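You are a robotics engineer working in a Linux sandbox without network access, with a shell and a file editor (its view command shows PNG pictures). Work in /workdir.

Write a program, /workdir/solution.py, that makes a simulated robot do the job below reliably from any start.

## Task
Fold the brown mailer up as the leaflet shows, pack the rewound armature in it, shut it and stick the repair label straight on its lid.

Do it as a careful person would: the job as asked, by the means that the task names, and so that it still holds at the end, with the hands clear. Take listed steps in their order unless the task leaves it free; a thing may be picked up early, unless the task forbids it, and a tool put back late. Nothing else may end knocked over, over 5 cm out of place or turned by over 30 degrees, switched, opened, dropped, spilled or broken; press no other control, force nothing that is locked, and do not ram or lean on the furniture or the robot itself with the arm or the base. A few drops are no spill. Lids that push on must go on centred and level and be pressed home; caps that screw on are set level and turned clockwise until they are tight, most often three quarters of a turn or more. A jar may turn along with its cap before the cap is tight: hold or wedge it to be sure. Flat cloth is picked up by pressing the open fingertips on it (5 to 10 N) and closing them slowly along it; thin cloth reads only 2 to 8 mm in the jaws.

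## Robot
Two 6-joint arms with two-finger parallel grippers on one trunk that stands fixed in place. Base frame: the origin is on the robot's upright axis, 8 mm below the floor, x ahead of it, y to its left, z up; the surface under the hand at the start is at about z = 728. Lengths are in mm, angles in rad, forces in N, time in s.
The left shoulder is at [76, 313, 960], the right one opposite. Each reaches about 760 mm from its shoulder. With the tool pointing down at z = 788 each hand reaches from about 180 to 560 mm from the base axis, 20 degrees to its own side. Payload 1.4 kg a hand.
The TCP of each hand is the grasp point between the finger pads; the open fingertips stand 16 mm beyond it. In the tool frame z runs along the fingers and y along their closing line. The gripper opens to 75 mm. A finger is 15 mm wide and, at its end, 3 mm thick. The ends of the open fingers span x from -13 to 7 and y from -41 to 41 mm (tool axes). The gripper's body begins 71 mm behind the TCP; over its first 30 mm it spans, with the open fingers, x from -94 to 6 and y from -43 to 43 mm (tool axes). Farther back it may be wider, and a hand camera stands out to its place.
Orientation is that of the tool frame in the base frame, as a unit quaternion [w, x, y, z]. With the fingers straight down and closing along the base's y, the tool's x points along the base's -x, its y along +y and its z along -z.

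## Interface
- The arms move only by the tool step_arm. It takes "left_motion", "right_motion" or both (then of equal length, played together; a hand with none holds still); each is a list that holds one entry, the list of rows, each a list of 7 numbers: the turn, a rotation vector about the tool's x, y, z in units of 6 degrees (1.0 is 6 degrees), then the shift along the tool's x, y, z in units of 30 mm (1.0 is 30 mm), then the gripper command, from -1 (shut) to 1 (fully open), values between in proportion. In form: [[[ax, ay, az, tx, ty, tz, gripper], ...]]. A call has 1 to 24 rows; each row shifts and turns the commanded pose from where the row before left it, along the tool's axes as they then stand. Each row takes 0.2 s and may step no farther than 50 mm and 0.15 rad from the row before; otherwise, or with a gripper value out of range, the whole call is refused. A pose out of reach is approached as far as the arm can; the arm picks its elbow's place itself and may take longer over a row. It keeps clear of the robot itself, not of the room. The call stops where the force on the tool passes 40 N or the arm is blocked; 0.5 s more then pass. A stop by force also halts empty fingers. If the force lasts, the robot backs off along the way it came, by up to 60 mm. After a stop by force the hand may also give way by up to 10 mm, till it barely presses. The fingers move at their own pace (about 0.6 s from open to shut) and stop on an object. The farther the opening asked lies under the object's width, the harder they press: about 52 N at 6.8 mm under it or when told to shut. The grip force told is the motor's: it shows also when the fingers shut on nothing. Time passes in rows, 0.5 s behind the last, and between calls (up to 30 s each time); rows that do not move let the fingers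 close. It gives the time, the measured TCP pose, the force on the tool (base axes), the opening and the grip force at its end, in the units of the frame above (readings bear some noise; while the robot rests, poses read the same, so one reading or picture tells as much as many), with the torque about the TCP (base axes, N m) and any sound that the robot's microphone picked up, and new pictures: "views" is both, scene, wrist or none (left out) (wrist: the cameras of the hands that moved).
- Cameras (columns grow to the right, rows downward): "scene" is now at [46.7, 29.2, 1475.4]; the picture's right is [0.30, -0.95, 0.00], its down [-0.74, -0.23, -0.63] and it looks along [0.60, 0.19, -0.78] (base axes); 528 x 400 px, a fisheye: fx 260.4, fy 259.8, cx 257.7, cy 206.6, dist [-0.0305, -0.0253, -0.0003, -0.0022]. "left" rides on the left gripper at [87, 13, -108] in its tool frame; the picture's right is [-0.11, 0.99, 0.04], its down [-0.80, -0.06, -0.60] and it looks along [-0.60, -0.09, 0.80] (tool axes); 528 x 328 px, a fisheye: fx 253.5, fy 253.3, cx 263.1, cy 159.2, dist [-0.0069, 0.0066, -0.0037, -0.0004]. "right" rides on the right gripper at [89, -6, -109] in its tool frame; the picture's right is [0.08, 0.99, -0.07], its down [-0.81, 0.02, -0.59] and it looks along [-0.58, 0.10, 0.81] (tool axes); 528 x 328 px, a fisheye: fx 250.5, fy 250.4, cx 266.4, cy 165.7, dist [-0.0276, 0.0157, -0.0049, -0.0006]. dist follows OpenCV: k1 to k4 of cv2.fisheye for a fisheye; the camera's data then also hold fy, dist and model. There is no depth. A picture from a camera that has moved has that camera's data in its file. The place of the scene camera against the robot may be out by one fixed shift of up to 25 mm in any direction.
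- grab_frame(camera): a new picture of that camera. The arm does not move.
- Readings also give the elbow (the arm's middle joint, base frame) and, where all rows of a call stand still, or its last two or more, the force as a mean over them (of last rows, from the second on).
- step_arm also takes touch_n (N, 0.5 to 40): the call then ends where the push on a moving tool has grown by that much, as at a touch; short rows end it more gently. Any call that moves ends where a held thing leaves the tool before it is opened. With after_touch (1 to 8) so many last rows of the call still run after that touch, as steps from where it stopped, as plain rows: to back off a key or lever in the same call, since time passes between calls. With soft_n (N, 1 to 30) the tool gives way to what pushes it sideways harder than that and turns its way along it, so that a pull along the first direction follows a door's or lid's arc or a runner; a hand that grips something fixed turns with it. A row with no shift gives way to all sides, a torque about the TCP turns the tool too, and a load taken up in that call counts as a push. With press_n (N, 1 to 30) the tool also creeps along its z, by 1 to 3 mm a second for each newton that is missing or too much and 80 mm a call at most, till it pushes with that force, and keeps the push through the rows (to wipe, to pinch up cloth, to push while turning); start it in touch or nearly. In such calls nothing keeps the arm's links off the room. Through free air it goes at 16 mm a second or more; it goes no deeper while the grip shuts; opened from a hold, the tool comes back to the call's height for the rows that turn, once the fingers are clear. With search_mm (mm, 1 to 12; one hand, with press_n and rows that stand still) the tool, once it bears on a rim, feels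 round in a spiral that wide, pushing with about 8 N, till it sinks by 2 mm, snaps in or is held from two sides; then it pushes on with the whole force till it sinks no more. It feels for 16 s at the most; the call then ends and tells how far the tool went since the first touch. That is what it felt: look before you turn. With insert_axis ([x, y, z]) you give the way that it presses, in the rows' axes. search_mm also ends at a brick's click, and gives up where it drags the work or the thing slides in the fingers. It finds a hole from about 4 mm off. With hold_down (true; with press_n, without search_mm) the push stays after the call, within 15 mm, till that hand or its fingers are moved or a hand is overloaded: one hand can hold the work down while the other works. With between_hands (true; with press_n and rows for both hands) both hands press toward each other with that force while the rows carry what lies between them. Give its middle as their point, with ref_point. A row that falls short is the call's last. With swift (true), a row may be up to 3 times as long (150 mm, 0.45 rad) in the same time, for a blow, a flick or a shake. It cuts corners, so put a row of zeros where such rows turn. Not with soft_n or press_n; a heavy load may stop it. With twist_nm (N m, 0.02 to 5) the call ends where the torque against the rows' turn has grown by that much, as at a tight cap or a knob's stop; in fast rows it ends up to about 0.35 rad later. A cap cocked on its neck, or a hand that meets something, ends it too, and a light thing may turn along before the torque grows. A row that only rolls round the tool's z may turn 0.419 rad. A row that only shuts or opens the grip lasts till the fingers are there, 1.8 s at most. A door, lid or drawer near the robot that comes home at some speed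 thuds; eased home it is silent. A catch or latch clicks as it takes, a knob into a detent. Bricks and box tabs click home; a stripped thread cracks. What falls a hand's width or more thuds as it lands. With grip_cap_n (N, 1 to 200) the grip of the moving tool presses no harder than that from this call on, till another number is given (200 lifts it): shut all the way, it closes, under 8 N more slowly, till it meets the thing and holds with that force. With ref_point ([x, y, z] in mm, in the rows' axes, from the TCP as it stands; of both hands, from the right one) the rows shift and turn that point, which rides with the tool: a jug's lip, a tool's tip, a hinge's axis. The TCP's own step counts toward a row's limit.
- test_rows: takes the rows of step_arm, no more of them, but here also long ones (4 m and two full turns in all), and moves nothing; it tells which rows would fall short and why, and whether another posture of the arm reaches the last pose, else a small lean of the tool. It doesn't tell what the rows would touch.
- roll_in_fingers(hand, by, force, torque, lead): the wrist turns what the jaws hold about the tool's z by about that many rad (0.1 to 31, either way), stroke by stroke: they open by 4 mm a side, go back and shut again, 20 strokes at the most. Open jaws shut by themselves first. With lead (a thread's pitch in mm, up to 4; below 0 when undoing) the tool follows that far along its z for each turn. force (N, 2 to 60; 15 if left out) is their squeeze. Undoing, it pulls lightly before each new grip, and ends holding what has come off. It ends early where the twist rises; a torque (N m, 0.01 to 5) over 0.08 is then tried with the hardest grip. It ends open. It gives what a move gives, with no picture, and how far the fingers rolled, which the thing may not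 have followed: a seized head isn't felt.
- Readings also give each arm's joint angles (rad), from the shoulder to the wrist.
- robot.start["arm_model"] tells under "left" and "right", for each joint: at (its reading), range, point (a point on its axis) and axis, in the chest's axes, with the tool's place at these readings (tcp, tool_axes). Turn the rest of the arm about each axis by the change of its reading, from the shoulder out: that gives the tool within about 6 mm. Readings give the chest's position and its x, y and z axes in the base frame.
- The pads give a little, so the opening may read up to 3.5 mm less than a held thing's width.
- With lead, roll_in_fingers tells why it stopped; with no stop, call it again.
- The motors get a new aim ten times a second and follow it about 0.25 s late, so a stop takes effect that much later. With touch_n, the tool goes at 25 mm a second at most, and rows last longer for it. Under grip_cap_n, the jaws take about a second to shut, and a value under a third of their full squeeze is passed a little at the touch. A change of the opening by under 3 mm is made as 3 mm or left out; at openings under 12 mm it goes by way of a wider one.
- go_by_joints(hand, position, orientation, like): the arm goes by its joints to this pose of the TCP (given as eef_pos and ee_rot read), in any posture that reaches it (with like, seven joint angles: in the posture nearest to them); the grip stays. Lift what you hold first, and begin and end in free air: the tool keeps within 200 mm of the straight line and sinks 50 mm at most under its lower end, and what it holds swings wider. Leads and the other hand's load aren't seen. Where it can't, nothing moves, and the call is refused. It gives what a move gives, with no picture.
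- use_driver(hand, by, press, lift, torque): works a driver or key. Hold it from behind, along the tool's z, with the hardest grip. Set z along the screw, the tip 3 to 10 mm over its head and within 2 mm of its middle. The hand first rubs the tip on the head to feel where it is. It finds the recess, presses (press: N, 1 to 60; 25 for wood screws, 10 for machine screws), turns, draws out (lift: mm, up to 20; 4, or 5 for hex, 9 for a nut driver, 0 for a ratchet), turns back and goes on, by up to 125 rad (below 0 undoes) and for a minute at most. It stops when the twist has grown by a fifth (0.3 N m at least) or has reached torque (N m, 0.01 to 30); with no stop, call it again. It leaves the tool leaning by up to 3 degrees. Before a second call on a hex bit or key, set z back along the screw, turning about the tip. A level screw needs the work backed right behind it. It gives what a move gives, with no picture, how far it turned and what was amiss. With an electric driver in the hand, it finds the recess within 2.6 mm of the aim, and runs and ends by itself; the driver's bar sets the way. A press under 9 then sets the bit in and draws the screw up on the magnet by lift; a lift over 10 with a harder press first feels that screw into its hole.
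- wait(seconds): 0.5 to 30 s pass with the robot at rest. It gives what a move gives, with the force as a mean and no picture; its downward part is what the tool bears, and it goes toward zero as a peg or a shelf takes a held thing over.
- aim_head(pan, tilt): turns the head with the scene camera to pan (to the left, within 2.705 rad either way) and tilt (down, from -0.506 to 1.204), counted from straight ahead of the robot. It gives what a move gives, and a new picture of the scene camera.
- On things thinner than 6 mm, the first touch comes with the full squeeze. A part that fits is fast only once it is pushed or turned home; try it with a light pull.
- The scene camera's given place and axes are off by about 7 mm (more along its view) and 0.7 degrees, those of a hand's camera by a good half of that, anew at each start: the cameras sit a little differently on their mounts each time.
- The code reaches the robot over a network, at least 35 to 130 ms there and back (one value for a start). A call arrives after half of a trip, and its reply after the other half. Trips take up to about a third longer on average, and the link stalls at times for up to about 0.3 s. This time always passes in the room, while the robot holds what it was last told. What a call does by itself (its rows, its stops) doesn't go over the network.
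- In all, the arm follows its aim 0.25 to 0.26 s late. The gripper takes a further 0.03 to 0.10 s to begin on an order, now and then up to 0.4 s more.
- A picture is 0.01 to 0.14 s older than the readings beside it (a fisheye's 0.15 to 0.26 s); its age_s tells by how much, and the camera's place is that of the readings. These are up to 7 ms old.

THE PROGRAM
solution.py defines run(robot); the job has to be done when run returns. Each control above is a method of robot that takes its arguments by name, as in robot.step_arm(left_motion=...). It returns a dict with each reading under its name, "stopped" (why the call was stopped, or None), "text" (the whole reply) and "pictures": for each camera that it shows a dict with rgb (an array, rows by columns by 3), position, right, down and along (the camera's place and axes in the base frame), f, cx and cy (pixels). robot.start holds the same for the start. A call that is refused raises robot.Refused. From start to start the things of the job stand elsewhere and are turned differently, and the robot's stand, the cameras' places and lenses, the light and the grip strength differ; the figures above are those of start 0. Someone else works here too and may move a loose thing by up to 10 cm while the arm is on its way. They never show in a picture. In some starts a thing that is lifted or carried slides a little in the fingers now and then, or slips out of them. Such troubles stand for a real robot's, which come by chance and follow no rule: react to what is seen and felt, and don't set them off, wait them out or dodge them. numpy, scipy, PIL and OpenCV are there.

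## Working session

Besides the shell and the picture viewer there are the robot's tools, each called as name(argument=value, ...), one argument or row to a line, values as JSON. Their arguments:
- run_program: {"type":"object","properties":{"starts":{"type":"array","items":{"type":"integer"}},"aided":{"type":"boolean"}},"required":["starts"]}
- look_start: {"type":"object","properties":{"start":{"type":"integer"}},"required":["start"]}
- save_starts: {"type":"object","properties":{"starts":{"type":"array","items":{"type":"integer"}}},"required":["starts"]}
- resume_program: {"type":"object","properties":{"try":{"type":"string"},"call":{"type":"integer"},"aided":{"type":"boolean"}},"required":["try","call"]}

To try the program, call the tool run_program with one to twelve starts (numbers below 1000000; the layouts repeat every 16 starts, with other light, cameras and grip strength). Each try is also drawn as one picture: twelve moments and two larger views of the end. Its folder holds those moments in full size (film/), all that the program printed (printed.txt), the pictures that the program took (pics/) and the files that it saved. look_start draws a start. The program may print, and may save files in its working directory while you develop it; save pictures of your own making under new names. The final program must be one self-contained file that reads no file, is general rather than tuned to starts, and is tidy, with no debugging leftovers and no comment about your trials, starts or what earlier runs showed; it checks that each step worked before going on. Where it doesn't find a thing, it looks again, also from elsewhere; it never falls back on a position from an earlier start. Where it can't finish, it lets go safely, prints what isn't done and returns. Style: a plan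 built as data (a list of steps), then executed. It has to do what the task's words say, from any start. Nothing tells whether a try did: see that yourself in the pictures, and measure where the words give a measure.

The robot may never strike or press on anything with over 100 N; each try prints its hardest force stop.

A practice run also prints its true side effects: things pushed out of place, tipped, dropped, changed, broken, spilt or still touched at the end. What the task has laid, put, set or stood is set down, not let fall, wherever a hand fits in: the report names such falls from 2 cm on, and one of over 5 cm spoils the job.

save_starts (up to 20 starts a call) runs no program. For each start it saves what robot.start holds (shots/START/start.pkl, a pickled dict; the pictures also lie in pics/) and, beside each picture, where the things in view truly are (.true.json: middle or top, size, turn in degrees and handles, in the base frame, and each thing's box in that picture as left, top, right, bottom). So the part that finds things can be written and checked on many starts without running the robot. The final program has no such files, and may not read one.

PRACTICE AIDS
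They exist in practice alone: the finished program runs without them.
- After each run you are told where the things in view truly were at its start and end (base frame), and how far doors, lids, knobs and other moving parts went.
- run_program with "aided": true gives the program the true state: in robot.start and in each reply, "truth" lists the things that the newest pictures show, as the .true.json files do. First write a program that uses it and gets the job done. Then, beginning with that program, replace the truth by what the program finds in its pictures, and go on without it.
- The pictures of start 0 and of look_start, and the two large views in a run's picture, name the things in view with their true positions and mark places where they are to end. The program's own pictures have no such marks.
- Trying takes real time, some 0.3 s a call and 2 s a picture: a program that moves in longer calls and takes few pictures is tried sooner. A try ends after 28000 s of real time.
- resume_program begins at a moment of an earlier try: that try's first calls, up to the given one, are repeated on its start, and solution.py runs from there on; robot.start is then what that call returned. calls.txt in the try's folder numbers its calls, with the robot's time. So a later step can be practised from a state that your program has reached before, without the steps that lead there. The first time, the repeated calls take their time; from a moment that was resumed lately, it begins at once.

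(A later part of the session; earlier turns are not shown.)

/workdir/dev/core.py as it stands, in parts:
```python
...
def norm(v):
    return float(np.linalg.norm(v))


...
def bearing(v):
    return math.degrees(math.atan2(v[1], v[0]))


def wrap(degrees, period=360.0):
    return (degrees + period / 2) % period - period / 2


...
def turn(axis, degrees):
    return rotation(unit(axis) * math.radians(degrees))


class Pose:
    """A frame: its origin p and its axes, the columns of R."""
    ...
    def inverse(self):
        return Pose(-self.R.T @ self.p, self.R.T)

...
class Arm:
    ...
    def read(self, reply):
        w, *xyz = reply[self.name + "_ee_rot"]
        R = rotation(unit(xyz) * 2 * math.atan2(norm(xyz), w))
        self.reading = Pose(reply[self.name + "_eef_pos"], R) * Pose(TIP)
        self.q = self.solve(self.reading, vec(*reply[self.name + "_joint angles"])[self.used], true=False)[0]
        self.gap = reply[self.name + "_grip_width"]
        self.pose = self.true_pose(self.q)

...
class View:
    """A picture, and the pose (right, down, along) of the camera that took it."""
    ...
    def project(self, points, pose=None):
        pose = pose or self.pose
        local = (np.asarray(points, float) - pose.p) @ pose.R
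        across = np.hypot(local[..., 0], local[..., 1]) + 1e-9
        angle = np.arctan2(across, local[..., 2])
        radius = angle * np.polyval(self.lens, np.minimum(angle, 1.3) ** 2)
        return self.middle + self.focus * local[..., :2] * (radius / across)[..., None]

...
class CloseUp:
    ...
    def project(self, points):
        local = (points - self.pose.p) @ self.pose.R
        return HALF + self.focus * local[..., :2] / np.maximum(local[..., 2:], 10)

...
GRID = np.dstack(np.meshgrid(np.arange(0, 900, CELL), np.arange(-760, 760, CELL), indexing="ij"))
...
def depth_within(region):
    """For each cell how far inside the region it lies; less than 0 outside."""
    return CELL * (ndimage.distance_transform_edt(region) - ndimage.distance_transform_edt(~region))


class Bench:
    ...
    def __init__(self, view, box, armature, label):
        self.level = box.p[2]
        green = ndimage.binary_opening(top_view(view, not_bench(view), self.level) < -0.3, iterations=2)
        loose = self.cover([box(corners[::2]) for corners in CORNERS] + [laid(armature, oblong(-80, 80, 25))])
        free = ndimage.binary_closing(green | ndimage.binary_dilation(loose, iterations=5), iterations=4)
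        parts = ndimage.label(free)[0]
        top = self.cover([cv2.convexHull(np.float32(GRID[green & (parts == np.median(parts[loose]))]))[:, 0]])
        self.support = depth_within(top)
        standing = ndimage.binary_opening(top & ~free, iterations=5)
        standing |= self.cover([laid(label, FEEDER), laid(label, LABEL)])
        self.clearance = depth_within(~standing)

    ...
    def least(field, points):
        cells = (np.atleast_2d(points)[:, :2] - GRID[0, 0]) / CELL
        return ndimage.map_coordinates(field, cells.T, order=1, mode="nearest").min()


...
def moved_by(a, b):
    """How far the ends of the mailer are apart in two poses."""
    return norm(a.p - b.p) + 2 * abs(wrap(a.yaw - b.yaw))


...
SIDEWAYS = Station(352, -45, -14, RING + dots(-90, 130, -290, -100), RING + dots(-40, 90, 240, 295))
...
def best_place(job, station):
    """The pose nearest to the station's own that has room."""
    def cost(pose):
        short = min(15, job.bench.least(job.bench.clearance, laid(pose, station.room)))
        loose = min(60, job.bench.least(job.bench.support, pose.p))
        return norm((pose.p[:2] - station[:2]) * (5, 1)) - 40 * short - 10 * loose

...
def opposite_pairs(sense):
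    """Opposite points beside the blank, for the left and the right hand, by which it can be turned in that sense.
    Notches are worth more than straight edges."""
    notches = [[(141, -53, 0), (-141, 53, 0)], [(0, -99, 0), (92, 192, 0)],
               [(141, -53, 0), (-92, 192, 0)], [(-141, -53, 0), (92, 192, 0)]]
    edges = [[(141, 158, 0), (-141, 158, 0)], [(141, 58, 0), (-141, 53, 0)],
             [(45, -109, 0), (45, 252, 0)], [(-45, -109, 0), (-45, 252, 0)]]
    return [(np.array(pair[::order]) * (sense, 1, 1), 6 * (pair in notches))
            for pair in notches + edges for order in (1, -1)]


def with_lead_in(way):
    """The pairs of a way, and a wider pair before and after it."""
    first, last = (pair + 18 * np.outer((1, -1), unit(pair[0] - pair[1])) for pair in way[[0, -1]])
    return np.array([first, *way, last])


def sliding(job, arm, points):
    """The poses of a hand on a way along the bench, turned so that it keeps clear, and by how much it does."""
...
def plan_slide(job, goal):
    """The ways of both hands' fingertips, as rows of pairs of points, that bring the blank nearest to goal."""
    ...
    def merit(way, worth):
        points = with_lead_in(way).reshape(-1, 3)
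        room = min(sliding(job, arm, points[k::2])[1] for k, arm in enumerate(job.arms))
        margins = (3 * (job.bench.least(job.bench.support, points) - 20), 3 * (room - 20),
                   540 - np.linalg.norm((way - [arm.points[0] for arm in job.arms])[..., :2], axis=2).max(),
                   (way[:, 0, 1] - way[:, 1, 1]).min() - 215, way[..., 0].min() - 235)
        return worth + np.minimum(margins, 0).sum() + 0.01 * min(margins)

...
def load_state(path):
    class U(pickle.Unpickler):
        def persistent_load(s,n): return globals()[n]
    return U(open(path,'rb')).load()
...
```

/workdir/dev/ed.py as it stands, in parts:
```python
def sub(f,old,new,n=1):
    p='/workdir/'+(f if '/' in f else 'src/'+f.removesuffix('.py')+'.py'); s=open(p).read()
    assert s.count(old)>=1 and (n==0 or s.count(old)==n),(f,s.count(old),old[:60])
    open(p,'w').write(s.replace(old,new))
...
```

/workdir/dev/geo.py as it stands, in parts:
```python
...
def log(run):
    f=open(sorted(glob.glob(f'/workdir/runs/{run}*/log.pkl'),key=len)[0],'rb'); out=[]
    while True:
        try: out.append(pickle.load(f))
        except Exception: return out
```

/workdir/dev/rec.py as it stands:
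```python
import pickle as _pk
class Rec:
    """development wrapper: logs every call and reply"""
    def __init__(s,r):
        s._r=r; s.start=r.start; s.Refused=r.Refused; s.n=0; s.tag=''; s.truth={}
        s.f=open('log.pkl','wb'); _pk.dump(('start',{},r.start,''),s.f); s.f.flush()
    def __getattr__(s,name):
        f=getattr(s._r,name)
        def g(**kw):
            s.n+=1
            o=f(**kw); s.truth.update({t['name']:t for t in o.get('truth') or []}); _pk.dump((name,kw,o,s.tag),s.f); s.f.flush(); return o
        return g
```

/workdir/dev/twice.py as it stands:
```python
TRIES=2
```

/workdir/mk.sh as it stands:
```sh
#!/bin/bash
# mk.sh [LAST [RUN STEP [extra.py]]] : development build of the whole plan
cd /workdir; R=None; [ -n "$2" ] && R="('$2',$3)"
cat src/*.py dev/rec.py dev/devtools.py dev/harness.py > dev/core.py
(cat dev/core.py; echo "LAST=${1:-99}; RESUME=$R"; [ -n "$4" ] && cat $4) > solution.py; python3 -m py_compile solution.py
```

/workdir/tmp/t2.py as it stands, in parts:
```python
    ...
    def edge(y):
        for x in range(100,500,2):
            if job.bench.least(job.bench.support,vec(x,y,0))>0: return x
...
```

```bash
cd /workdir && cat src/c_mailer.py | head -60; cat > dev/slides.py <<'EOF'
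# plans of turn_sideways in all layouts, assuming each slide works
import sys; sys.path.insert(0,'/workdir/dev')
import core
from core import *
import glob,os
np.set_printoptions(precision=0,suppress=True,linewidth=200)
seen={}
for d in sorted(glob.glob('/workdir/runs/1[01]*_start*'))[::-1]:
    if os.path.exists(d+'/state3.pkl'): seen.setdefault(int(d.split('start')[1])%16,d)
I=lambda v:','.join(str(int(round(x))) for x in v)
for s in (list(map(int,sys.argv[1:])) or sorted(seen)):
    job,n=load_state(seen[s]+'/state3.pkl')
    job.sideways=best_place(job,SIDEWAYS)
    out=f'{s}: {I(job.sideways.p[:2])} '
    for k in range(11):
        if moved_by(job.box,job.sideways)<10: break
        way=plan_slide(job,job.sideways)
        points=with_lead_in(way).reshape(-1,3)
        room=min(sliding(job,arm,points[k::2])[1] for k,arm in enumerate(job.arms))
        m=dict(sup=job.bench.least(job.bench.support,points)-20,room=room-20,reach=540-np.linalg.norm((way-[arm.points[0] for arm in job.arms])[...,:2],axis=2).max(),apart=(way[:,0,1]-way[:,1,1]).min()-215,near=way[...,0].min()-235)
        pair=job.box.inverse()(way[0])
        ang=wrap(bearing(way[-1,0]-way[-1,1])-bearing(way[0,0]-way[0,1]))
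        R=turn(Z,ang)@job.box.R
        out+=f"\n   {I(job.box.p[:2])},{int(job.box.yaw)} [{I(pair[0,:2])} {I(pair[1,:2])}] "+' '.join(f'{k}{v:.0f}' for k,v in m.items() if v<-1)
        job.box=Pose(way[-1,0]-R@pair[0],R)
    print(out)
EOF
./mk.sh 99 "" "" dev/twice.py; python3 dev/slides.py
```

```text
# ---------------------------------------------------------------- the mailer

CARD = 3.0                                           # thickness
FRONT_Y, BACK_Y, LID_Y, TUCK_Y, END_Y = -46.4, 46.4, 105.4, 195.2, 247.4
WING_X, EAR_X, OUTER_X, TOP_X, INNER_X, END_X = 87.0, 95.0, 98.2, 157.3, 164.0, 221.5
WALL = 58.5                                          # from a wall's crease to its upper edge

# A panel hangs on its parent by a crease through point along axis. Its outline runs clockwise in the flat blank.
Panel = namedtuple("Panel", "parent point axis outline")


def mirrored(outline):
    return [(-x, y) for x, y in reversed(outline)]


def make_panels():
    def whole(half):
        return half + mirrored(half)

    panels = {
        "floor": Panel(None, (0, 0), X, whole([(OUTER_X, BACK_Y), (OUTER_X, FRONT_Y)])),
        "front": Panel("floor", (0, FRONT_Y), -X,
                       whole([(EAR_X, FRONT_Y), (EAR_X, -104.8), (11, -104.8), (8, -97.5), (2, -94.3)])),
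        "back": Panel("floor", (0, BACK_Y), X, whole([(EAR_X, LID_Y), (EAR_X, BACK_Y)])),
        "lid": Panel("back", (0, LID_Y), X, whole([(WING_X, TUCK_Y), (WING_X, LID_Y)])),
        "tuck": Panel("lid", (0, TUCK_Y), X,
                      whole([(60, END_Y), (69, 245.5), (76, 241), (81, 234), (83, 226), (83, TUCK_Y)])),
    }
    right = {
        "outer": ("floor", OUTER_X, [(OUTER_X, 48), (TOP_X, 48), (TOP_X, -48), (OUTER_X, -48)]),
        "top": ("outer", TOP_X, [(TOP_X, 44), (INNER_X, 44), (INNER_X, -44), (TOP_X, -44)]),
        "inner": ("top", INNER_X, [(INNER_X, 43.8), (END_X, 41.5), (END_X, -41.5), (INNER_X, -43.8)]),
        "front ear": ("front", EAR_X, [(EAR_X, -49.5), (133, -49.5), (136.5, -53), (136.5, -87.5), (111, -102.3),
                                       (EAR_X, -103)]),
        "back ear": ("back", EAR_X, [(EAR_X, 103), (111, 102.3), (136.5, 87.5), (136.5, 53), (133, 49.5),
                                     (EAR_X, 49.5)]),
        "wing": ("lid", WING_X, [(WING_X, 187.5), (137, 171), (137, 146), (129, 134.5), (119, 123.5), (108, 115),
                                 (97, 110), (WING_X, 108)]),
    }
    for side in (1, -1):
        for name, (parent, x, outline) in right.items():
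            panels[name, side] = Panel((parent, side) if parent in right else parent, (side * x, 0), -side * Y,
                                       outline if side > 0 else mirrored(outline))
    return panels


PANELS = make_panels()


def panel_poses(folds):
    """For each panel the motion that takes it from the flat blank to its place; folds holds the creases' angles."""
    poses = {None: Pose()}
    for name, panel in PANELS.items():
        poses[name] = poses[panel.parent] * hinge((*panel.point, CARD / 2), panel.axis, folds.get(name, 0.0))
    del poses[None]
    return poses


def outline_marks(outline, step):
    """Points along a clockwise outline, and their outward normals."""
0: 352,105 
   392,91,82 [141,53 -141,-53] 
   374,92,29 [45,252 45,-109] 
1: 352,-5 
   430,74,-61 [-141,53 141,-53] 
   338,6,-61 [-92,192 141,-53] 
2: 342,55 
   405,103,-117 [-141,-53 141,53] 
   328,87,-117 [-141,53 141,58] 
   328,66,-60 [-92,192 141,-53] 
3: 332,75 
   385,19,110 [141,-53 -141,53] 
   358,104,110 [141,53 -141,-53] 
   348,77,29 [45,252 45,-109] 
4: 352,75 
   443,12,-54 [-141,53 141,-53] 
   339,84,-54 [-92,192 141,-53] 
5: 352,-45 
   302,-136,113 [141,-53 -141,53] 
   377,-15,113 [141,53 -141,-53] 
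   369,-43,30 [45,252 45,-109] 
6: 352,-5 
   473,96,26 [92,192 0,-99] reach-10
   367,-3,26 [45,252 45,-109] 
7: 352,-15 
   343,10,-75 [-92,192 141,-53] 
8: 352,-5 
   328,-40,-95 [-141,-53 141,53] 
   335,19,-95 [-141,53 141,-53] 
   348,-3,-26 [-92,192 141,-53] 
9: 352,-35 
   405,241,-143 [-141,-53 92,192] 
   344,4,-143 [-141,53 141,58] apart-42
   343,-31,-39 [45,252 45,-109] 
10: 322,105 
   390,50,174 [0,-99 92,192] 
   348,119,174 [-141,-53 92,192] 
   315,115,-99 [-141,53 141,-53] 
   316,105,-39 [-92,192 141,-53] 
11: 352,15 
   414,206,-61 [-141,53 141,-53] 
   338,26,-61 [-92,192 141,-53] 
12: 352,-25 
   443,76,132 [141,-53 -92,192] 
   374,11,132 [141,53 -141,58] apart-4
   375,-17,51 [92,192 -141,-53] 
   362,-25,12 [-92,192 0,-99] near-4
13: 352,-25 
   529,99,148 [0,-99 -92,192] 
   369,15,148 [0,-99 -92,192] sup-28
   376,9,123 [141,53 -141,58] sup-64
   375,-16,54 [141,53 -141,-53] 
   372,-20,41 [92,192 -141,-53] sup-8
   369,-22,32 [92,192 -141,-53] sup-30
   367,-23,25 [45,252 45,-109] sup-26
14: 352,-45 
   466,-105,-113 [-141,-53 141,53] 
   337,-15,-113 [-141,53 141,58] 
   340,-37,-53 [-92,192 141,-53] 
15: 352,75 
   431,138,-77 [-141,53 141,-53] 
   336,92,-77 [-92,192 141,-53] 
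```

```bash
cd /workdir && cp -r src tmp/src_bak_a && cat > tmp/e.py <<'EOF'
import sys; sys.path.insert(0,'dev'); from ed import *
sub('h_place','''    return [(np.array(pair[::order]) * (sense, 1, 1), 6 * (pair in notches))
            for pair in notches + edges for order in (1, -1)]
''','''    kinds = (notches, sense, 6), (notches, -sense, 2), (edges, sense, 0)
    return [(np.array(pair[::order]) * (mirror, 1, 1), worth)
            for pairs, mirror, worth in kinds for pair in pairs for order in (1, -1)]
''')
EOF
cat dev/ed.py; python3 tmp/e.py; ./mk.sh 99 "" "" dev/twice.py; python3 dev/slides.py 13 12 9 6 0
```

```text
def sub(f,old,new,n=1):
    p='/workdir/'+(f if '/' in f else 'src/'+f.removesuffix('.py')+'.py'); s=open(p).read()
    assert s.count(old)>=1 and (n==0 or s.count(old)==n),(f,s.count(old),old[:60])
    open(p,'w').write(s.replace(old,new))
def span(f,a,b,new):
    """replace from the start of a up to (not including) b; b=None: to the end"""
    p='/workdir/'+(f if '/' in f else 'src/'+f.removesuffix('.py')+'.py'); s=open(p).read()
    assert s.count(a)==1,(f,s.count(a),a[:60]); i=s.index(a); j=len(s) if b is None else s.index(b,i+1)
    open(p,'w').write(s[:i]+new+s[j:])
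13: 352,-25 
   529,99,148 [0,-99 -92,192] 
   369,15,148 [0,-99 -92,192] sup-28
   376,9,123 [141,-53 -141,53] 
   379,-7,82 [141,53 -141,-53] 
   371,-21,39 [92,192 0,-99] 
12: 352,-25 
   443,76,132 [141,-53 -92,192] 
   374,11,132 [141,-53 -141,53] 
   378,-12,66 [92,192 -141,-53] 
   363,-25,14 [92,192 0,-99] 
9: 352,-35 
   405,241,-143 [-141,-53 92,192] 
   344,4,-143 [-141,-53 141,53] 
   336,-18,-78 [-92,192 141,-53] 
6: 352,-5 
   473,96,26 [92,192 0,-99] reach-10
   367,-3,26 [92,192 0,-99] 
0: 352,105 
   392,91,82 [141,53 -141,-53] 
   374,92,29 [92,192 0,-99] 
```

```bash
cd /workdir && cat > tmp/t3.py <<'EOF'
import sys; sys.path.insert(0,'/workdir/dev')
from core import *
from geo import log
L=log('116_start61')
job,n=load_state('/workdir/runs/116_start61/state3.pkl')
ims=[]
for i,pts in ((82,[(285,234,0),(306,220,0),(466,-119,0),(376,-133,0)]),(94,[(300,241,0),(307,229,0),(388,-148,0),(371,-129,0)])):
    v=View(L[i][2]['pictures']['scene']); v.pose=job.head*v.told
    im=cv2.resize(np.uint8(L[i][2]['pictures']['scene']['rgb'])[...,::-1].copy(),None,fx=4,fy=4,interpolation=cv2.INTER_CUBIC)
    for p in pts:
        u=v.project(np.array([p],float)+job.level*Z)[0]; cv2.circle(im,(int(4*u[0]+2),int(4*u[1]+2)),4,(0,0,255),-1)
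    e=GRID[(job.bench.support>0)&(job.bench.support<5)]
    for u in v.project(np.c_[e,np.full(len(e),job.level)]): cv2.circle(im,(int(4*u[0]+2),int(4*u[1]+2)),1,(255,0,0),-1)
    ims.append(im[700:1200,600:1500])
cv2.imwrite('/workdir/tmp/a.png',np.vstack(ims))
EOF
python3 tmp/t3.py
```

```text
(no output)
```

View /workdir/tmp/a.png

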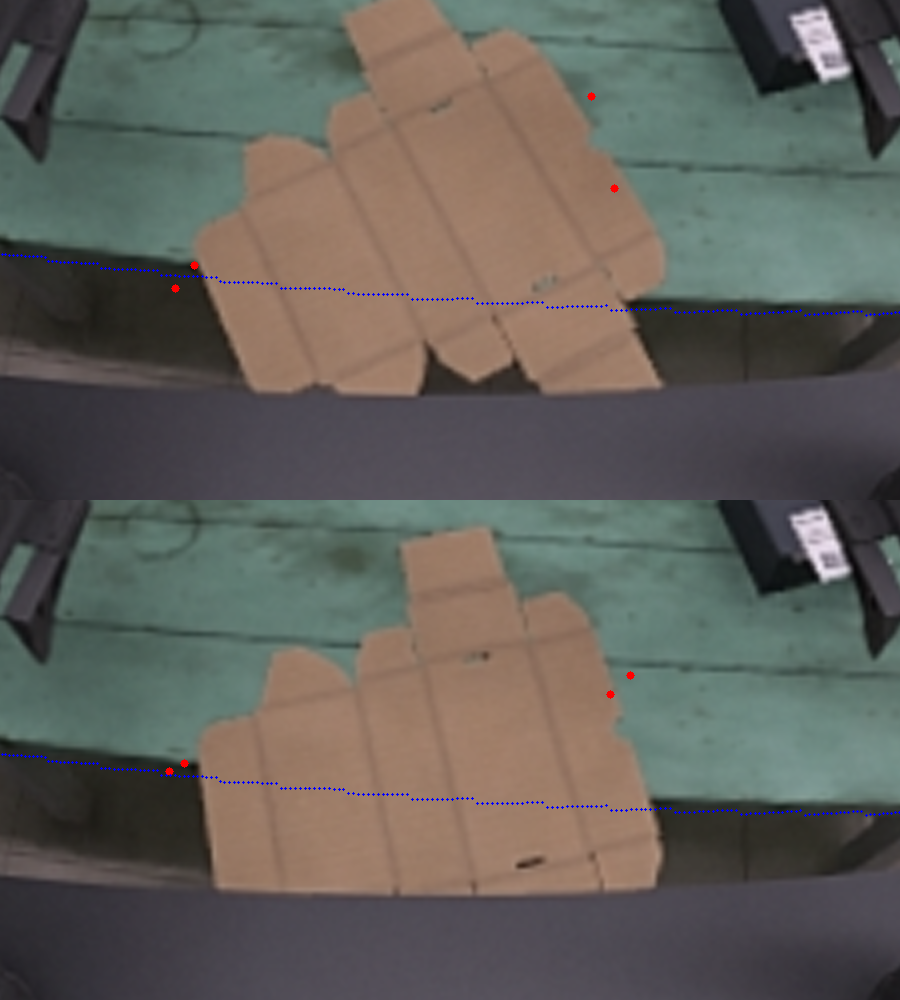

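```bash
cd /workdir && cat > tmp/e.py <<'EOF'
import sys; sys.path.insert(0,'dev'); from ed import *
sub('f_things','''        self.support = depth_within(top)
''','''        self.support = depth_within(top) - 14                      # the bench's side has the same colour
''')
sub('h_place','loose = min(60, job.bench','loose = min(50, job.bench')
sub('h_place','''    Notches are worth more than straight edges."""''','''    Notches are worth more than straight edges, and most where their sides are pushed."""''')
sub('h_place','''        margins = (3 * (job.bench.least(job.bench.support, points) - 20), 3 * (room - 20),
''','''        # A finger may leave the bench, but not come onto it over its edge.
        first, later = (job.bench.least(job.bench.support, part) for part in (points[:4], points))
        margins = (5 * (first - 12), later - 6, 3 * (room - 20),
''')
EOF
python3 tmp/e.py; sed -i 's/sup=job.bench.least(job.bench.support,points)-20/first=job.bench.least(job.bench.support,points[:4])-12,sup=job.bench.least(job.bench.support,points)-6/; s/^    job.sideways=best_place/    if len(sys.argv)>1 or True: job.bench.support=job.bench.support-14*(int(seen[s].split("\/")[-1][:3])<117)\n    job.sideways=best_place/' dev/slides.py; ./mk.sh 4 "" "" dev/twice.py; python3 dev/slides.py; grep -n "support" src/*.py
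```

```text
0: 352,105 
   392,91,82 [141,53 -141,-53] 
   374,92,29 [92,192 0,-99] 
1: 352,-5 
   430,74,-61 [-92,192 141,-53] 
   338,6,-61 [-92,192 141,-53] 
2: 342,55 
   405,103,-117 [-141,-53 141,53] 
   328,87,-117 [-141,53 141,58] 
   329,64,-55 [-92,192 141,-53] 
3: 332,75 
   385,19,110 [141,-53 -141,53] 
   358,104,110 [141,53 -141,-53] 
   348,77,29 [92,192 0,-99] 
4: 352,75 
   443,12,-54 [-141,53 141,-53] 
   339,84,-54 [-92,192 141,-53] 
5: 352,-45 
   302,-136,113 [141,-53 -141,53] 
   377,-15,113 [141,53 -141,-53] 
   369,-43,30 [92,192 0,-99] 
6: 352,-5 
   473,96,26 [92,192 0,-99] reach-10
   367,-3,26 [92,192 0,-99] 
7: 352,-15 
   343,10,-75 [-92,192 141,-53] 
8: 352,-5 
   328,-40,-95 [-141,-53 141,53] 
   335,19,-95 [-141,53 141,-53] 
   348,-3,-26 [-92,192 141,-53] 
9: 352,-35 
   405,241,-143 [-141,-53 92,192] 
   344,4,-143 [-141,-53 141,53] 
   336,-20,-72 [-92,192 141,-53] 
10: 322,105 
   390,50,174 [0,-99 92,192] 
   348,119,174 [-141,-53 92,192] 
   315,115,-99 [-141,53 141,-53] 
   316,105,-39 [-92,192 141,-53] 
11: 352,15 
   414,206,-61 [-141,53 141,-53] 
   338,26,-61 [-92,192 141,-53] 
12: 352,-25 
   443,76,132 [141,-53 -92,192] 
   374,11,132 [141,-53 -141,53] 
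   378,-12,66 [92,192 -141,-53] 
   363,-25,14 [92,192 0,-99] 
13: 352,-25 
   529,99,148 [0,-99 -92,192] 
   369,15,148 [0,-99 -92,192] sup-28
   376,9,123 [141,-53 -141,53] 
   379,-7,82 [141,53 -141,-53] 
   371,-21,39 [92,192 0,-99] first-3
14: 352,-45 
   466,-105,-113 [-141,-53 141,53] 
   337,-15,-113 [-141,53 141,58] 
   340,-37,-53 [-92,192 141,-53] 
15: 352,75 
   431,138,-77 [-141,53 141,-53] 
   336,92,-77 [-92,192 141,-53] 
src/f_things.py:84:        self.support = depth_within(top) - 14                      # the bench's side has the same colour
src/h_place.py:23:        loose = min(50, job.bench.least(job.bench.support, pose.p))
src/h_place.py:57:    room = np.minimum.reduce([room, job.bench.clearance, job.bench.support])
src/h_place.py:110:        first, later = (job.bench.least(job.bench.support, part) for part in (points[:4], points))
```

run_program(
  starts=[61,77,60,54,57,48],
  aided=true,
)

```text
start 61: the program ran to its end; ended at 190 s after 110 calls; force stops 0; side effects: post box hangs over the edge; picture: runs/117_start61/film.png
truly, at the start (base frame, mm): brown mailer middle [517.0, 95.0, 718.0], turned 148.0 degrees; rewound armature middle [639.0, 310.0, 734.0], turned -92.0 degrees; brown mailer inside top [515.0, 91.0, 719.0], turned 148.0 degrees; repair label middle [467.0, -336.0, 792.0], turned -75.0 degrees; label feeder middle [515.0, -323.0, 754.0], turned -75.0 degrees; brown mailer right inner wall middle [354.0, 198.0, 718.0], turned to -0.0 degrees (shut 90.0, open 0.0); brown mailer right front ear middle [460.0, 219.0, 718.0], turned to -0.0 degrees (shut 90.0, open 0.0); brown mailer tuck flap middle [399.0, -92.0, 718.0], turned to -0.0 degrees (shut 90.0, open 0.0); brown mailer right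 wall top middle [381.0, 181.0, 718.0], turned to -0.0 degrees (shut 90.0, open 0.0)
truly, at the end (base frame, mm): brown mailer middle [350.0, -19.0, 718.0], turned -12.0 degrees; rewound armature middle [639.0, 310.0, 734.0], turned -92.0 degrees; brown mailer inside top [351.0, -15.0, 719.0], turned -12.0 degrees; repair label middle [467.0, -336.0, 792.0], turned -75.0 degrees; brown mailer tuck flap middle [398.0, 198.0, 718.0], turned to -0.0 degrees (shut 90.0, open 0.0); label feeder middle [515.0, -323.0, 754.0], turned -75.0 degrees; brown mailer left lid wing middle [277.0, 151.0, 718.0], turned to 0.1 degrees (shut 90.0, open 0.0); brown mailer lid middle [383.0, 128.0, 718.0], turned to 0.0 degrees (shut 90.0, open 0.0); brown mailer front wall middle [334.0, -93.0, 718.0], turned to -0.0 degrees (shut 90.0, open 0.0); brown mailer right front ear middle [447.0, -116.0, 718.0], turned to 0.7 degrees (shut 90.0, open 0.0); brown mailer left back ear middle [254.0, 79.0, 718.0], turned to 0.0 degrees (shut 90.0, open 0.0); brown mailer back wall middle [367.0, 56.0, 718.0], turned to 0.0 degrees (shut 90.0, open 0.0); brown mailer right lid wing middle [488.0, 105.0, 718.0], turned to 0.0 degrees (shut 90.0, open 0.0); brown mailer left front ear middle [222.0, -67.0, 718.0], turned to 0.1 degrees (shut 90.0, open 0.0); brown mailer right outer wall middle [476.0, -46.0, 718.0], turned to -0.0 degrees (shut 90.0, open 0.0); brown mailer left outer wall middle [225.0, 9.0, 717.0], turned to -0.5 degrees (shut 90.0, open 0.0)
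truly, parts that move: brown mailer right inner wall turns from 90 (shut) to 0 (open) degrees: -0 at the start, -0 to -0 on the way, -0 at the end; brown mailer right front ear turns from 90 (shut) to 0 (open) degrees: -0 at the start, -0.1 to 0.7 on the way, 0.7 at the end; brown mailer tuck flap turns from 90 (shut) to 0 (open) degrees: -0 at the start, -0 to -0 on the way, -0 at the end; brown mailer right wall top turns from 90 (shut) to 0 (open) degrees: -0 at the start, -0 to 0.2 on the way, 0.2 at the end; brown mailer right outer wall turns from 90 (shut) to 0 (open) degrees: -0 at the start, -0.2 to -0 on the way, -0 at the end; brown mailer right back ear turns from 90 (shut) to 0 (open) degrees: 0 at the start, -0.1 to 1.8 on the way, 0 at the end; brown mailer back wall turns from 90 (shut) to 0 (open) degrees: -0 at the start, -0 to 0.1 on the way, 0 at the end; brown mailer front wall turns from 90 (shut) to 0 (open) degrees: 0 at the start, 0 to 0.1 on the way, -0 at the end

start 77: the program ran to its end; ended at 154 s after 90 calls; force stops 0; side effects: post box hangs over the edge; picture: runs/117_start77/film.png
truly, at the start (base frame, mm): brown mailer middle [517.0, 95.0, 718.0], turned 148.0 degrees; rewound armature middle [639.0, 310.0, 734.0], turned -92.0 degrees; brown mailer inside top [515.0, 91.0, 719.0], turned 148.0 degrees; repair label middle [467.0, -336.0, 792.0], turned -75.0 degrees; brown mailer tuck flap middle [399.0, -92.0, 718.0], turned to -0.0 degrees (shut 90.0, open 0.0); brown mailer right lid wing middle [345.0, 26.0, 718.0], turned to 0.0 degrees (shut 90.0, open 0.0); brown mailer lid middle [437.0, -32.0, 718.0], turned to -0.0 degrees (shut 90.0, open 0.0); brown mailer left lid wing middle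 [528.0, -90.0, 718.0], turned to 0.0 degrees (shut 90.0, open 0.0); brown mailer right back ear middle [380.0, 94.0, 718.0], turned to 0.0 degrees (shut 90.0, open 0.0); brown mailer back wall middle [476.0, 30.0, 718.0], turned to -0.0 degrees (shut 90.0, open 0.0); label feeder middle [515.0, -323.0, 754.0], turned -75.0 degrees; brown mailer left back ear middle [574.0, -30.0, 718.0], turned to 0.0 degrees (shut 90.0, open 0.0); brown mailer right outer wall middle [409.0, 163.0, 718.0], turned to -0.0 degrees (shut 90.0, open 0.0); brown mailer right wall top middle [381.0, 181.0, 718.0], turned to -0.0 degrees (shut 90.0, open 0.0); brown mailer right inner wall middle [354.0, 198.0, 718.0], turned to -0.0 degrees (shut 90.0, open 0.0); brown mailer left outer wall middle [625.0, 26.0, 718.0], turned to -0.0 degrees (shut 90.0, open 0.0)
truly, at the end (base frame, mm): brown mailer middle [335.0, -4.0, 718.0], turned -17.0 degrees; rewound armature middle [639.0, 310.0, 734.0], turned -92.0 degrees; brown mailer inside top [336.0, -1.0, 719.0], turned -17.0 degrees; repair label middle [467.0, -336.0, 792.0], turned -75.0 degrees; brown mailer tuck flap middle [399.0, 207.0, 718.0], turned to 0.1 degrees (shut 90.0, open 0.0); label feeder middle [515.0, -323.0, 754.0], turned -75.0 degrees; brown mailer left lid wing middle [275.0, 171.0, 718.0], turned to 0.0 degrees (shut 90.0, open 0.0); brown mailer lid middle [379.0, 140.0, 718.0], turned to -0.0 degrees (shut 90.0, open 0.0); brown mailer right front ear middle [423.0, -109.0, 718.0], turned to 0.3 degrees (shut 90.0, open 0.0); brown mailer left back ear middle [246.0, 100.0, 718.0], turned to 0.0 degrees (shut 90.0, open 0.0); brown mailer front wall middle [313.0, -77.0, 718.0], turned to -0.0 degrees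 (shut 90.0, open 0.0); brown mailer back wall middle [357.0, 68.0, 718.0], turned to 0.0 degrees (shut 90.0, open 0.0); brown mailer right lid wing middle [482.0, 108.0, 718.0], turned to 0.0 degrees (shut 90.0, open 0.0); brown mailer left front ear middle [203.0, -42.0, 718.0], turned to 0.1 degrees (shut 90.0, open 0.0); brown mailer right outer wall middle [457.0, -42.0, 718.0], turned to 0.0 degrees (shut 90.0, open 0.0); brown mailer right wall top middle [489.0, -51.0, 718.0], turned to 0.1 degrees (shut 90.0, open 0.0)
truly, parts that move: brown mailer tuck flap turns from 90 (shut) to 0 (open) degrees: -0 at the start, -0 to 0.1 on the way, 0.1 at the end; brown mailer right lid wing turns from 90 (shut) to 0 (open) degrees: 0 at the start, 0 to 0.1 on the way, 0 at the end; brown mailer lid turns from 90 (shut) to 0 (open) degrees: -0 at the start, -0 to -0 on the way, -0 at the end; brown mailer left lid wing turns from 90 (shut) to 0 (open) degrees: 0 at the start, 0 to 0 on the way, 0 at the end; brown mailer right back ear turns from 90 (shut) to 0 (open) degrees: 0 at the start, 0 to 0 on the way, 0 at the end; brown mailer back wall turns from 90 (shut) to 0 (open) degrees: -0 at the start, -0.1 to 0.1 on the way, 0 at the end; brown mailer left back ear turns from 90 (shut) to 0 (open) degrees: 0 at the start, 0 to 0 on the way, 0 at the end; brown mailer right outer wall turns from 90 (shut) to 0 (open) degrees: -0 at the start, -0.3 to -0 on the way, 0 at the end

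start 60: the program ran to its end; ended at 149 s after 85 calls; force stops 0; side effects: none; picture: runs/117_start60/film.png
truly, at the start (base frame, mm): brown mailer middle [457.0, 77.0, 725.0], turned 133.0 degrees; rewound armature middle [487.0, 368.0, 742.0], turned -130.0 degrees; brown mailer inside top [454.0, 75.0, 727.0], turned 133.0 degrees; repair label middle [509.0, -291.0, 799.0], turned -107.0 degrees; brown mailer left lid wing middle [420.0, -104.0, 725.0], turned to 0.0 degrees (shut 90.0, open 0.0); brown mailer tuck flap middle [294.0, -73.0, 725.0], turned to -0.0 degrees (shut 90.0, open 0.0); brown mailer lid middle [346.0, -25.0, 725.0], turned to -0.0 degrees (shut 90.0, open 0.0); brown mailer left back ear middle [480.0, -57.0, 725.0], turned to 0.0 degrees (shut 90.0, open 0.0); brown mailer back wall middle [401.0, 26.0, 725.0], turned to -0.0 degrees (shut 90.0, open 0.0); brown mailer left outer wall middle [544.0, -17.0, 725.0], turned to -0.0 degrees (shut 90.0, open 0.0); label feeder middle [556.0, -306.0, 761.0], turned -107.0 degrees; brown mailer left wall top middle [566.0, -41.0, 725.0], turned to -0.0 degrees (shut 90.0, open 0.0); brown mailer right lid wing middle [273.0, 55.0, 725.0], turned to 0.0 degrees (shut 90.0, open 0.0); brown mailer left inner wall middle [588.0, -64.0, 725.0], turned to -0.0 degrees (shut 90.0, open 0.0); brown mailer right back ear middle [324.0, 111.0, 725.0], turned to 0.0 degrees (shut 90.0, open 0.0); brown mailer left front ear middle [589.0, 44.0, 725.0], turned to -0.0 degrees (shut 90.0, open 0.0)
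truly, at the end (base frame, mm): brown mailer middle [362.0, -31.0, 726.0], turned -14.0 degrees; rewound armature middle [384.0, 453.0, 742.0], turned 180.0 degrees; brown mailer inside top [363.0, -27.0, 727.0], turned -14.0 degrees; repair label middle [509.0, -291.0, 799.0], turned -107.0 degrees; brown mailer tuck flap middle [416.0, 184.0, 726.0], turned to 0.0 degrees (shut 90.0, open 0.0); label feeder middle [556.0, -306.0, 761.0], turned -107.0 degrees; brown mailer left lid wing middle [294.0, 141.0, 726.0], turned to 0.2 degrees (shut 90.0, open 0.0); brown mailer lid middle [399.0, 115.0, 726.0], turned to 0.0 degrees (shut 90.0, open 0.0); brown mailer front wall middle [344.0, -104.0, 726.0], turned to -0.0 degrees (shut 90.0, open 0.0); brown mailer right front ear middle [456.0, -131.0, 726.0], turned to 0.2 degrees (shut 90.0, open 0.0); brown mailer left back ear middle [269.0, 70.0, 726.0], turned to 0.1 degrees (shut 90.0, open 0.0); brown mailer left front ear middle [233.0, -75.0, 726.0], turned to 0.1 degrees (shut 90.0, open 0.0); brown mailer back wall middle [381.0, 43.0, 726.0], turned to -0.0 degrees (shut 90.0, open 0.0); brown mailer right lid wing middle [504.0, 89.0, 726.0], turned to 0.0 degrees (shut 90.0, open 0.0); brown mailer right outer wall middle [486.0, -62.0, 726.0], turned to -0.0 degrees (shut 90.0, open 0.0); brown mailer right wall top middle [518.0, -70.0, 726.0], turned to 0.0 degrees (shut 90.0, open 0.0)
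truly, parts that move: brown mailer left lid wing turns from 90 (shut) to 0 (open) degrees: 0 at the start, 0 to 0.2 on the way, 0.2 at the end; brown mailer tuck flap turns from 90 (shut) to 0 (open) degrees: -0 at the start, -0 to -0 on the way, 0 at the end; brown mailer lid turns from 90 (shut) to 0 (open) degrees: -0 at the start, -0 to -0 on the way, 0 at the end; brown mailer left back ear turns from 90 (shut) to 0 (open) degrees: 0 at the start, 0 to 0.2 on the way, 0.1 at the end; brown mailer back wall turns from 90 (shut) to 0 (open) degrees: -0 at the start, -0 to -0 on the way, -0 at the end; brown mailer left outer wall turns from 90 (shut) to 0 (open) degrees: -0 at the start, -0 to 0.1 on the way, -0 at the end; brown mailer left wall top turns from 90 (shut) to 0 (open) degrees: -0 at the start, -0 to 0.1 on the way, 0.1 at the end; brown mailer right lid wing turns from 90 (shut) to 0 (open) degrees: 0 at the start, 0 to 0.1 on the way, 0 at the end

start 54: the program ran to its end; ended at 92 s after 55 calls; force stops 0; side effects: none; picture: runs/117_start54/film.png
truly, at the start (base frame, mm): brown mailer middle [466.0, 95.0, 713.0], turned 26.0 degrees; rewound armature middle [578.0, 438.0, 730.0], turned -109.0 degrees; brown mailer inside top [464.0, 99.0, 715.0], turned 26.0 degrees; repair label middle [635.0, -89.0, 787.0], turned -108.0 degrees; brown mailer tuck flap middle [368.0, 294.0, 713.0], turned to -0.0 degrees (shut 90.0, open 0.0)
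truly, at the end (base frame, mm): brown mailer middle [343.0, -22.0, 713.0], turned -12.0 degrees; rewound armature middle [578.0, 438.0, 730.0], turned -109.0 degrees; brown mailer inside top [344.0, -18.0, 715.0], turned -12.0 degrees; repair label middle [635.0, -89.0, 787.0], turned -108.0 degrees; brown mailer tuck flap middle [391.0, 194.0, 713.0], turned to 0.0 degrees (shut 90.0, open 0.0); brown mailer left lid wing middle [270.0, 148.0, 713.0], turned to 0.0 degrees (shut 90.0, open 0.0); brown mailer lid middle [376.0, 125.0, 713.0], turned to 0.0 degrees (shut 90.0, open 0.0); brown mailer front wall middle [327.0, -96.0, 713.0], turned to -0.0 degrees (shut 90.0, open 0.0); brown mailer right front ear middle [440.0, -119.0, 713.0], turned to 0.1 degrees (shut 90.0, open 0.0); brown mailer left back ear middle [247.0, 75.0, 713.0], turned to 0.0 degrees (shut 90.0, open 0.0); brown mailer left front ear middle [215.0, -70.0, 713.0], turned to 0.0 degrees (shut 90.0, open 0.0); brown mailer right lid wing middle [481.0, 101.0, 713.0], turned to 0.0 degrees (shut 90.0, open 0.0); brown mailer back wall middle [360.0, 52.0, 713.0], turned to -0.0 degrees (shut 90.0, open 0.0); brown mailer right outer wall middle [468.0, -50.0, 713.0], turned to 0.0 degrees (shut 90.0, open 0.0); brown mailer right wall top middle [500.0, -57.0, 713.0], turned to -0.0 degrees (shut 90.0, open 0.0); brown mailer right inner wall middle [532.0, -63.0, 713.0], turned to 0.0 degrees (shut 90.0, open 0.0)
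truly, parts that move: brown mailer tuck flap turns from 90 (shut) to 0 (open) degrees: -0 at the start, -0 to -0 on the way, 0 at the end; brown mailer lid turns from 90 (shut) to 0 (open) degrees: -0 at the start, -0 to 0.1 on the way, 0 at the end; brown mailer left lid wing turns from 90 (shut) to 0 (open) degrees: 0 at the start, 0 to 0 on the way, 0 at the end; brown mailer right lid wing turns from 90 (shut) to 0 (open) degrees: 0 at the start, 0 to 0 on the way, 0 at the end; brown mailer back wall turns from 90 (shut) to 0 (open) degrees: -0 at the start, -0 to -0 on the way, -0 at the end; brown mailer left back ear turns from 90 (shut) to 0 (open) degrees: 0 at the start, 0 to 0 on the way, 0 at the end; brown mailer left outer wall turns from 90 (shut) to 0 (open) degrees: -0 at the start, -0.5 to -0 on the way, -0.5 at the end; brown mailer left wall top turns from 90 (shut) to 0 (open) degrees: -0 at the start, -0.1 to -0 on the way, -0.1 at the end

start 57: the program ran to its end; ended at 154 s after 88 calls; force stops 0; side effects: none; picture: runs/117_start57/film.png
truly, at the start (base frame, mm): brown mailer middle [410.0, 242.0, 717.0], turned -143.0 degrees; rewound armature middle [445.0, 472.0, 734.0], turned -124.0 degrees; brown mailer inside top [412.0, 239.0, 719.0], turned -143.0 degrees; repair label middle [492.0, -316.0, 791.0], turned -62.0 degrees; brown mailer right front ear middle [273.0, 233.0, 717.0], turned to -0.0 degrees (shut 90.0, open 0.0); brown mailer front wall middle [365.0, 303.0, 717.0], turned to 0.0 degrees (shut 90.0, open 0.0); brown mailer right outer wall middle [307.0, 166.0, 717.0], turned to -0.0 degrees (shut 90.0, open 0.0); brown mailer right wall top middle [281.0, 146.0, 717.0], turned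 to -0.0 degrees (shut 90.0, open 0.0); brown mailer right inner wall middle [255.0, 127.0, 717.0], turned to 0.0 degrees (shut 90.0, open 0.0); label feeder middle [536.0, -292.0, 753.0], turned -62.0 degrees; brown mailer right back ear middle [362.0, 114.0, 717.0], turned to 0.0 degrees (shut 90.0, open 0.0); brown mailer back wall middle [455.0, 181.0, 717.0], turned to -0.0 degrees (shut 90.0, open 0.0); brown mailer left front ear middle [458.0, 370.0, 717.0], turned to -0.0 degrees (shut 90.0, open 0.0); brown mailer left outer wall middle [513.0, 318.0, 717.0], turned to -0.0 degrees (shut 90.0, open 0.0); brown mailer right lid wing middle [413.0, 57.0, 717.0], turned to 0.0 degrees (shut 90.0, open 0.0); brown mailer lid middle [500.0, 121.0, 717.0], turned to -0.0 degrees (shut 90.0, open 0.0)
truly, at the end (base frame, mm): brown mailer middle [355.0, -36.0, 717.0], turned -15.0 degrees; rewound armature middle [366.0, 533.0, 734.0], turned -91.0 degrees; brown mailer inside top [356.0, -32.0, 719.0], turned -15.0 degrees; repair label middle [492.0, -316.0, 791.0], turned -62.0 degrees; brown mailer tuck flap middle [412.0, 178.0, 717.0], turned to 0.1 degrees (shut 90.0, open 0.0); label feeder middle [536.0, -292.0, 753.0], turned -62.0 degrees; brown mailer left lid wing middle [289.0, 137.0, 717.0], turned to 0.0 degrees (shut 90.0, open 0.0); brown mailer front wall middle [335.0, -109.0, 717.0], turned to -0.0 degrees (shut 90.0, open 0.0); brown mailer right front ear middle [447.0, -138.0, 717.0], turned to 0.0 degrees (shut 90.0, open 0.0); brown mailer lid middle [393.0, 109.0, 717.0], turned to -0.0 degrees (shut 90.0, open 0.0); brown mailer left front ear middle [224.0, -78.0, 717.0], turned to 0.1 degrees (shut 90.0, open 0.0); brown mailer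 left back ear middle [263.0, 65.0, 717.0], turned to 0.0 degrees (shut 90.0, open 0.0); brown mailer right outer wall middle [478.0, -69.0, 717.0], turned to -0.0 degrees (shut 90.0, open 0.0); brown mailer back wall middle [374.0, 37.0, 717.0], turned to 0.0 degrees (shut 90.0, open 0.0); brown mailer right lid wing middle [498.0, 81.0, 717.0], turned to 0.1 degrees (shut 90.0, open 0.0); brown mailer right inner wall middle [541.0, -86.0, 717.0], turned to 0.0 degrees (shut 90.0, open 0.0)
truly, parts that move: brown mailer right front ear turns from 90 (shut) to 0 (open) degrees: -0 at the start, -0 to 1 on the way, 0 at the end; brown mailer front wall turns from 90 (shut) to 0 (open) degrees: 0 at the start, -0.1 to 0 on the way, -0 at the end; brown mailer right outer wall turns from 90 (shut) to 0 (open) degrees: -0 at the start, -0 to -0 on the way, -0 at the end; brown mailer right wall top turns from 90 (shut) to 0 (open) degrees: -0 at the start, -0 to 0.2 on the way, 0.2 at the end; brown mailer right inner wall turns from 90 (shut) to 0 (open) degrees: 0 at the start, 0 to 0 on the way, 0 at the end; brown mailer right back ear turns from 90 (shut) to 0 (open) degrees: 0 at the start, 0 to 1 on the way, 0 at the end; brown mailer back wall turns from 90 (shut) to 0 (open) degrees: -0 at the start, -0 to -0 on the way, 0 at the end; brown mailer left front ear turns from 90 (shut) to 0 (open) degrees: -0 at the start, -0 to 0.1 on the way, 0.1 at the end

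start 48: the program ran to its end; ended at 117 s after 66 calls; force stops 0; side effects: none; picture: runs/117_start48/film.png
truly, at the start (base frame, mm): brown mailer middle [391.0, 82.0, 729.0], turned 83.0 degrees; rewound armature middle [510.0, 301.0, 746.0], turned -170.0 degrees; brown mailer inside top [387.0, 83.0, 731.0], turned 83.0 degrees; repair label middle [393.0, -305.0, 803.0], turned -73.0 degrees; brown mailer left back ear middle [302.0, -22.0, 729.0], turned to 0.0 degrees (shut 90.0, open 0.0); brown mailer left lid wing middle [228.0, -6.0, 729.0], turned to 0.0 degrees (shut 90.0, open 0.0); brown mailer left wall top middle [370.0, -77.0, 729.0], turned to -0.0 degrees (shut 90.0, open 0.0); brown mailer left inner wall middle [366.0, -109.0, 729.0], turned to -0.0 degrees (shut 90.0, open 0.0); brown mailer left outer wall middle [374.0, -44.0, 729.0], turned to -0.0 degrees (shut 90.0, open 0.0); brown mailer back wall middle [315.0, 92.0, 729.0], turned to -0.0 degrees (shut 90.0, open 0.0); brown mailer lid middle [241.0, 102.0, 729.0], turned to -0.0 degrees (shut 90.0, open 0.0); brown mailer left front ear middle [450.0, -41.0, 729.0], turned to -0.0 degrees (shut 90.0, open 0.0); brown mailer tuck flap middle [171.0, 111.0, 729.0], turned to -0.0 degrees (shut 90.0, open 0.0); label feeder middle [441.0, -290.0, 765.0], turned -73.0 degrees; brown mailer front wall middle [466.0, 73.0, 729.0], turned to -0.0 degrees (shut 90.0, open 0.0); brown mailer right lid wing middle [256.0, 209.0, 729.0], turned to 0.0 degrees (shut 90.0, open 0.0)
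truly, at the end (base frame, mm): brown mailer middle [359.0, 112.0, 729.0], turned -16.0 degrees; rewound armature middle [419.0, 482.0, 746.0], turned 180.0 degrees; brown mailer inside top [361.0, 116.0, 731.0], turned -16.0 degrees; repair label middle [393.0, -305.0, 803.0], turned -73.0 degrees; label feeder middle [441.0, -290.0, 765.0], turned -73.0 degrees; brown mailer left lid wing middle [297.0, 286.0, 729.0], turned to 0.0 degrees (shut 90.0, open 0.0); brown mailer tuck flap middle [420.0, 325.0, 729.0], turned to 0.0 degrees (shut 90.0, open 0.0); brown mailer lid middle [401.0, 257.0, 729.0], turned to -0.0 degrees (shut 90.0, open 0.0); brown mailer left back ear middle [269.0, 215.0, 729.0], turned to 0.1 degrees (shut 90.0, open 0.0); brown mailer back wall middle [380.0, 185.0, 729.0], turned to 0.0 degrees (shut 90.0, open 0.0); brown mailer right lid wing middle [505.0, 227.0, 729.0], turned to 0.1 degrees (shut 90.0, open 0.0); brown mailer left outer wall middle [236.0, 147.0, 729.0], turned to 0.0 degrees (shut 90.0, open 0.0); brown mailer left wall top middle [205.0, 156.0, 729.0], turned to 0.2 degrees (shut 90.0, open 0.0); brown mailer left inner wall middle [174.0, 165.0, 729.0], turned to 0.0 degrees (shut 90.0, open 0.0); brown mailer right back ear middle [491.0, 152.0, 729.0], turned to 0.0 degrees (shut 90.0, open 0.0); brown mailer left front ear middle [228.0, 72.0, 729.0], turned to 0.4 degrees (shut 90.0, open 0.0)
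truly, parts that move: brown mailer left back ear turns from 90 (shut) to 0 (open) degrees: 0 at the start, 0 to 0.1 on the way, 0.1 at the end; brown mailer left lid wing turns from 90 (shut) to 0 (open) degrees: 0 at the start, 0 to 0 on the way, 0 at the end; brown mailer left wall top turns from 90 (shut) to 0 (open) degrees: -0 at the start, -0 to 0.3 on the way, 0.2 at the end; brown mailer left inner wall turns from 90 (shut) to 0 (open) degrees: -0 at the start, -0 to -0 on the way, 0 at the end; brown mailer left outer wall turns from 90 (shut) to 0 (open) degrees: -0 at the start, -0 to -0 on the way, 0 at the end; brown mailer back wall turns from 90 (shut) to 0 (open) degrees: -0 at the start, -0 to -0 on the way, 0 at the end; brown mailer lid turns from 90 (shut) to 0 (open) degrees: -0 at the start, -0 to -0 on the way, -0 at the end; brown mailer left front ear turns from 90 (shut) to 0 (open) degrees: -0 at the start, -0 to 0.4 on the way, 0.4 at the end
```

```bash
cd /workdir && for s in 61 77 60 54 57 48; do echo "== $s"; grep "3:turn\|3:x" runs/117_start$s/out.txt | python3 -c "
import sys,re
t=sys.stdin.read()
out=[];last=None
for p in t.split('|'):
    p=p.strip()
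    if p.startswith('push'): last=p
    else:
        if last: out.append(re.sub(r'\.\d*','',last[5:])); last=None
        out.append(p)
print(' | '.join(out))"; done
```

```text
== 61
530 98 147 | [1 -0 -3 ] [-0 1 -1] | 395 48 141 | [-0 -0 -5] [-1 2 -1] | 389 62 123 | [0 -0 -0] [0 1 -2] | 412 40 70 | [-1 -3 -3] [-0 0 -3] | 380 -4 70 | [-0 -1 -1 ] [1 1 -1] | 377 0 40 | [6 -3 -4] [1 4 -2] | 378 -4 31 | [1 -2 -2] [1 0 -2] | 326 -5 -7 | [1 -2 -2] [-1 0 -4] | 327 -21 -18 | [1 1 -4] [6 5 -4] | 356 -12 -12 | #110 3:turn_sideways (350, -19, -12) err 3,-2,0 | 
== 77
519 96 147 | [-2 -1 -3] [-1 -0 -3] | 384 37 148 | [-2 -0 -1 ] [1 1 -1] | 386 32 123 | [-0 -1 -0] [1 2 -1] | 389 17 75 | [2 -2 -2] [1 -0 -0] | 395 -30 40 | [-0 -0 -2] [0 -0 -0] | 368 -46 12 | [3 -2 -2] [0 0 -1] | 351 -46 5 | [3 -2 -3] [0 0 0 ] | 337 -2 -16 | #90 3:turn_sideways (335, -4, -17) err -2,-0,-1 | 
== 60
445 78 132 | [-1 -4 -3] [-3 0 -5] | 357 3 134 | [-2 -1 -1] [2 0 -1 ] | 373 -12 66 | [2 -2 -2] [-0 -0 -4] | 372 -52 21 | [0 -1 -4] [-0 0 -4] | 354 -24 -5 | [-0 -1 -4] [-1 5 -4] | 351 -28 -13 | #85 3:turn_sideways (362, -31, -14) err -4,-2,-0 | 
== 54
476 90 26 | [-3 -4 -4] [-1 0 -3] | 365 -23 26 | [-0 -0 -4] [-1 0 -1] | 341 -4 -5 | [-0 -3 -3] [-1 1 -3] | 353 -27 -11 | #55 3:turn_sideways (343, -22, -12) err 1,-2,1 | 
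== 57
411 244 -143 | [-1 0 -3] [-0 -0 -1] | 386 58 -123 | [-3 -6 -4 ] [-3 -0 -4] | 332 5 -120 | [0 -0 -1] [-0 0 -2 ] | 342 23 -72 | [1 -1 -1] [-1 1 -2] | 367 -37 -11 | [-1 -3 -2] [-0 -0 -3] | 356 -32 -14 | #88 3:turn_sideways (355, -36, -14) err -2,-2,-0 | 
== 48
382 84 82 | [-1 -0 -3 ] [-0 0 -4] | 369 55 28 | [-0 -0 -5] [-2 4 -3] | 363 110 29 | [1 -5 -3] [-1 1 -3] | 351 113 -16 | #66 3:turn_sideways (359, 112, -16) | 
```

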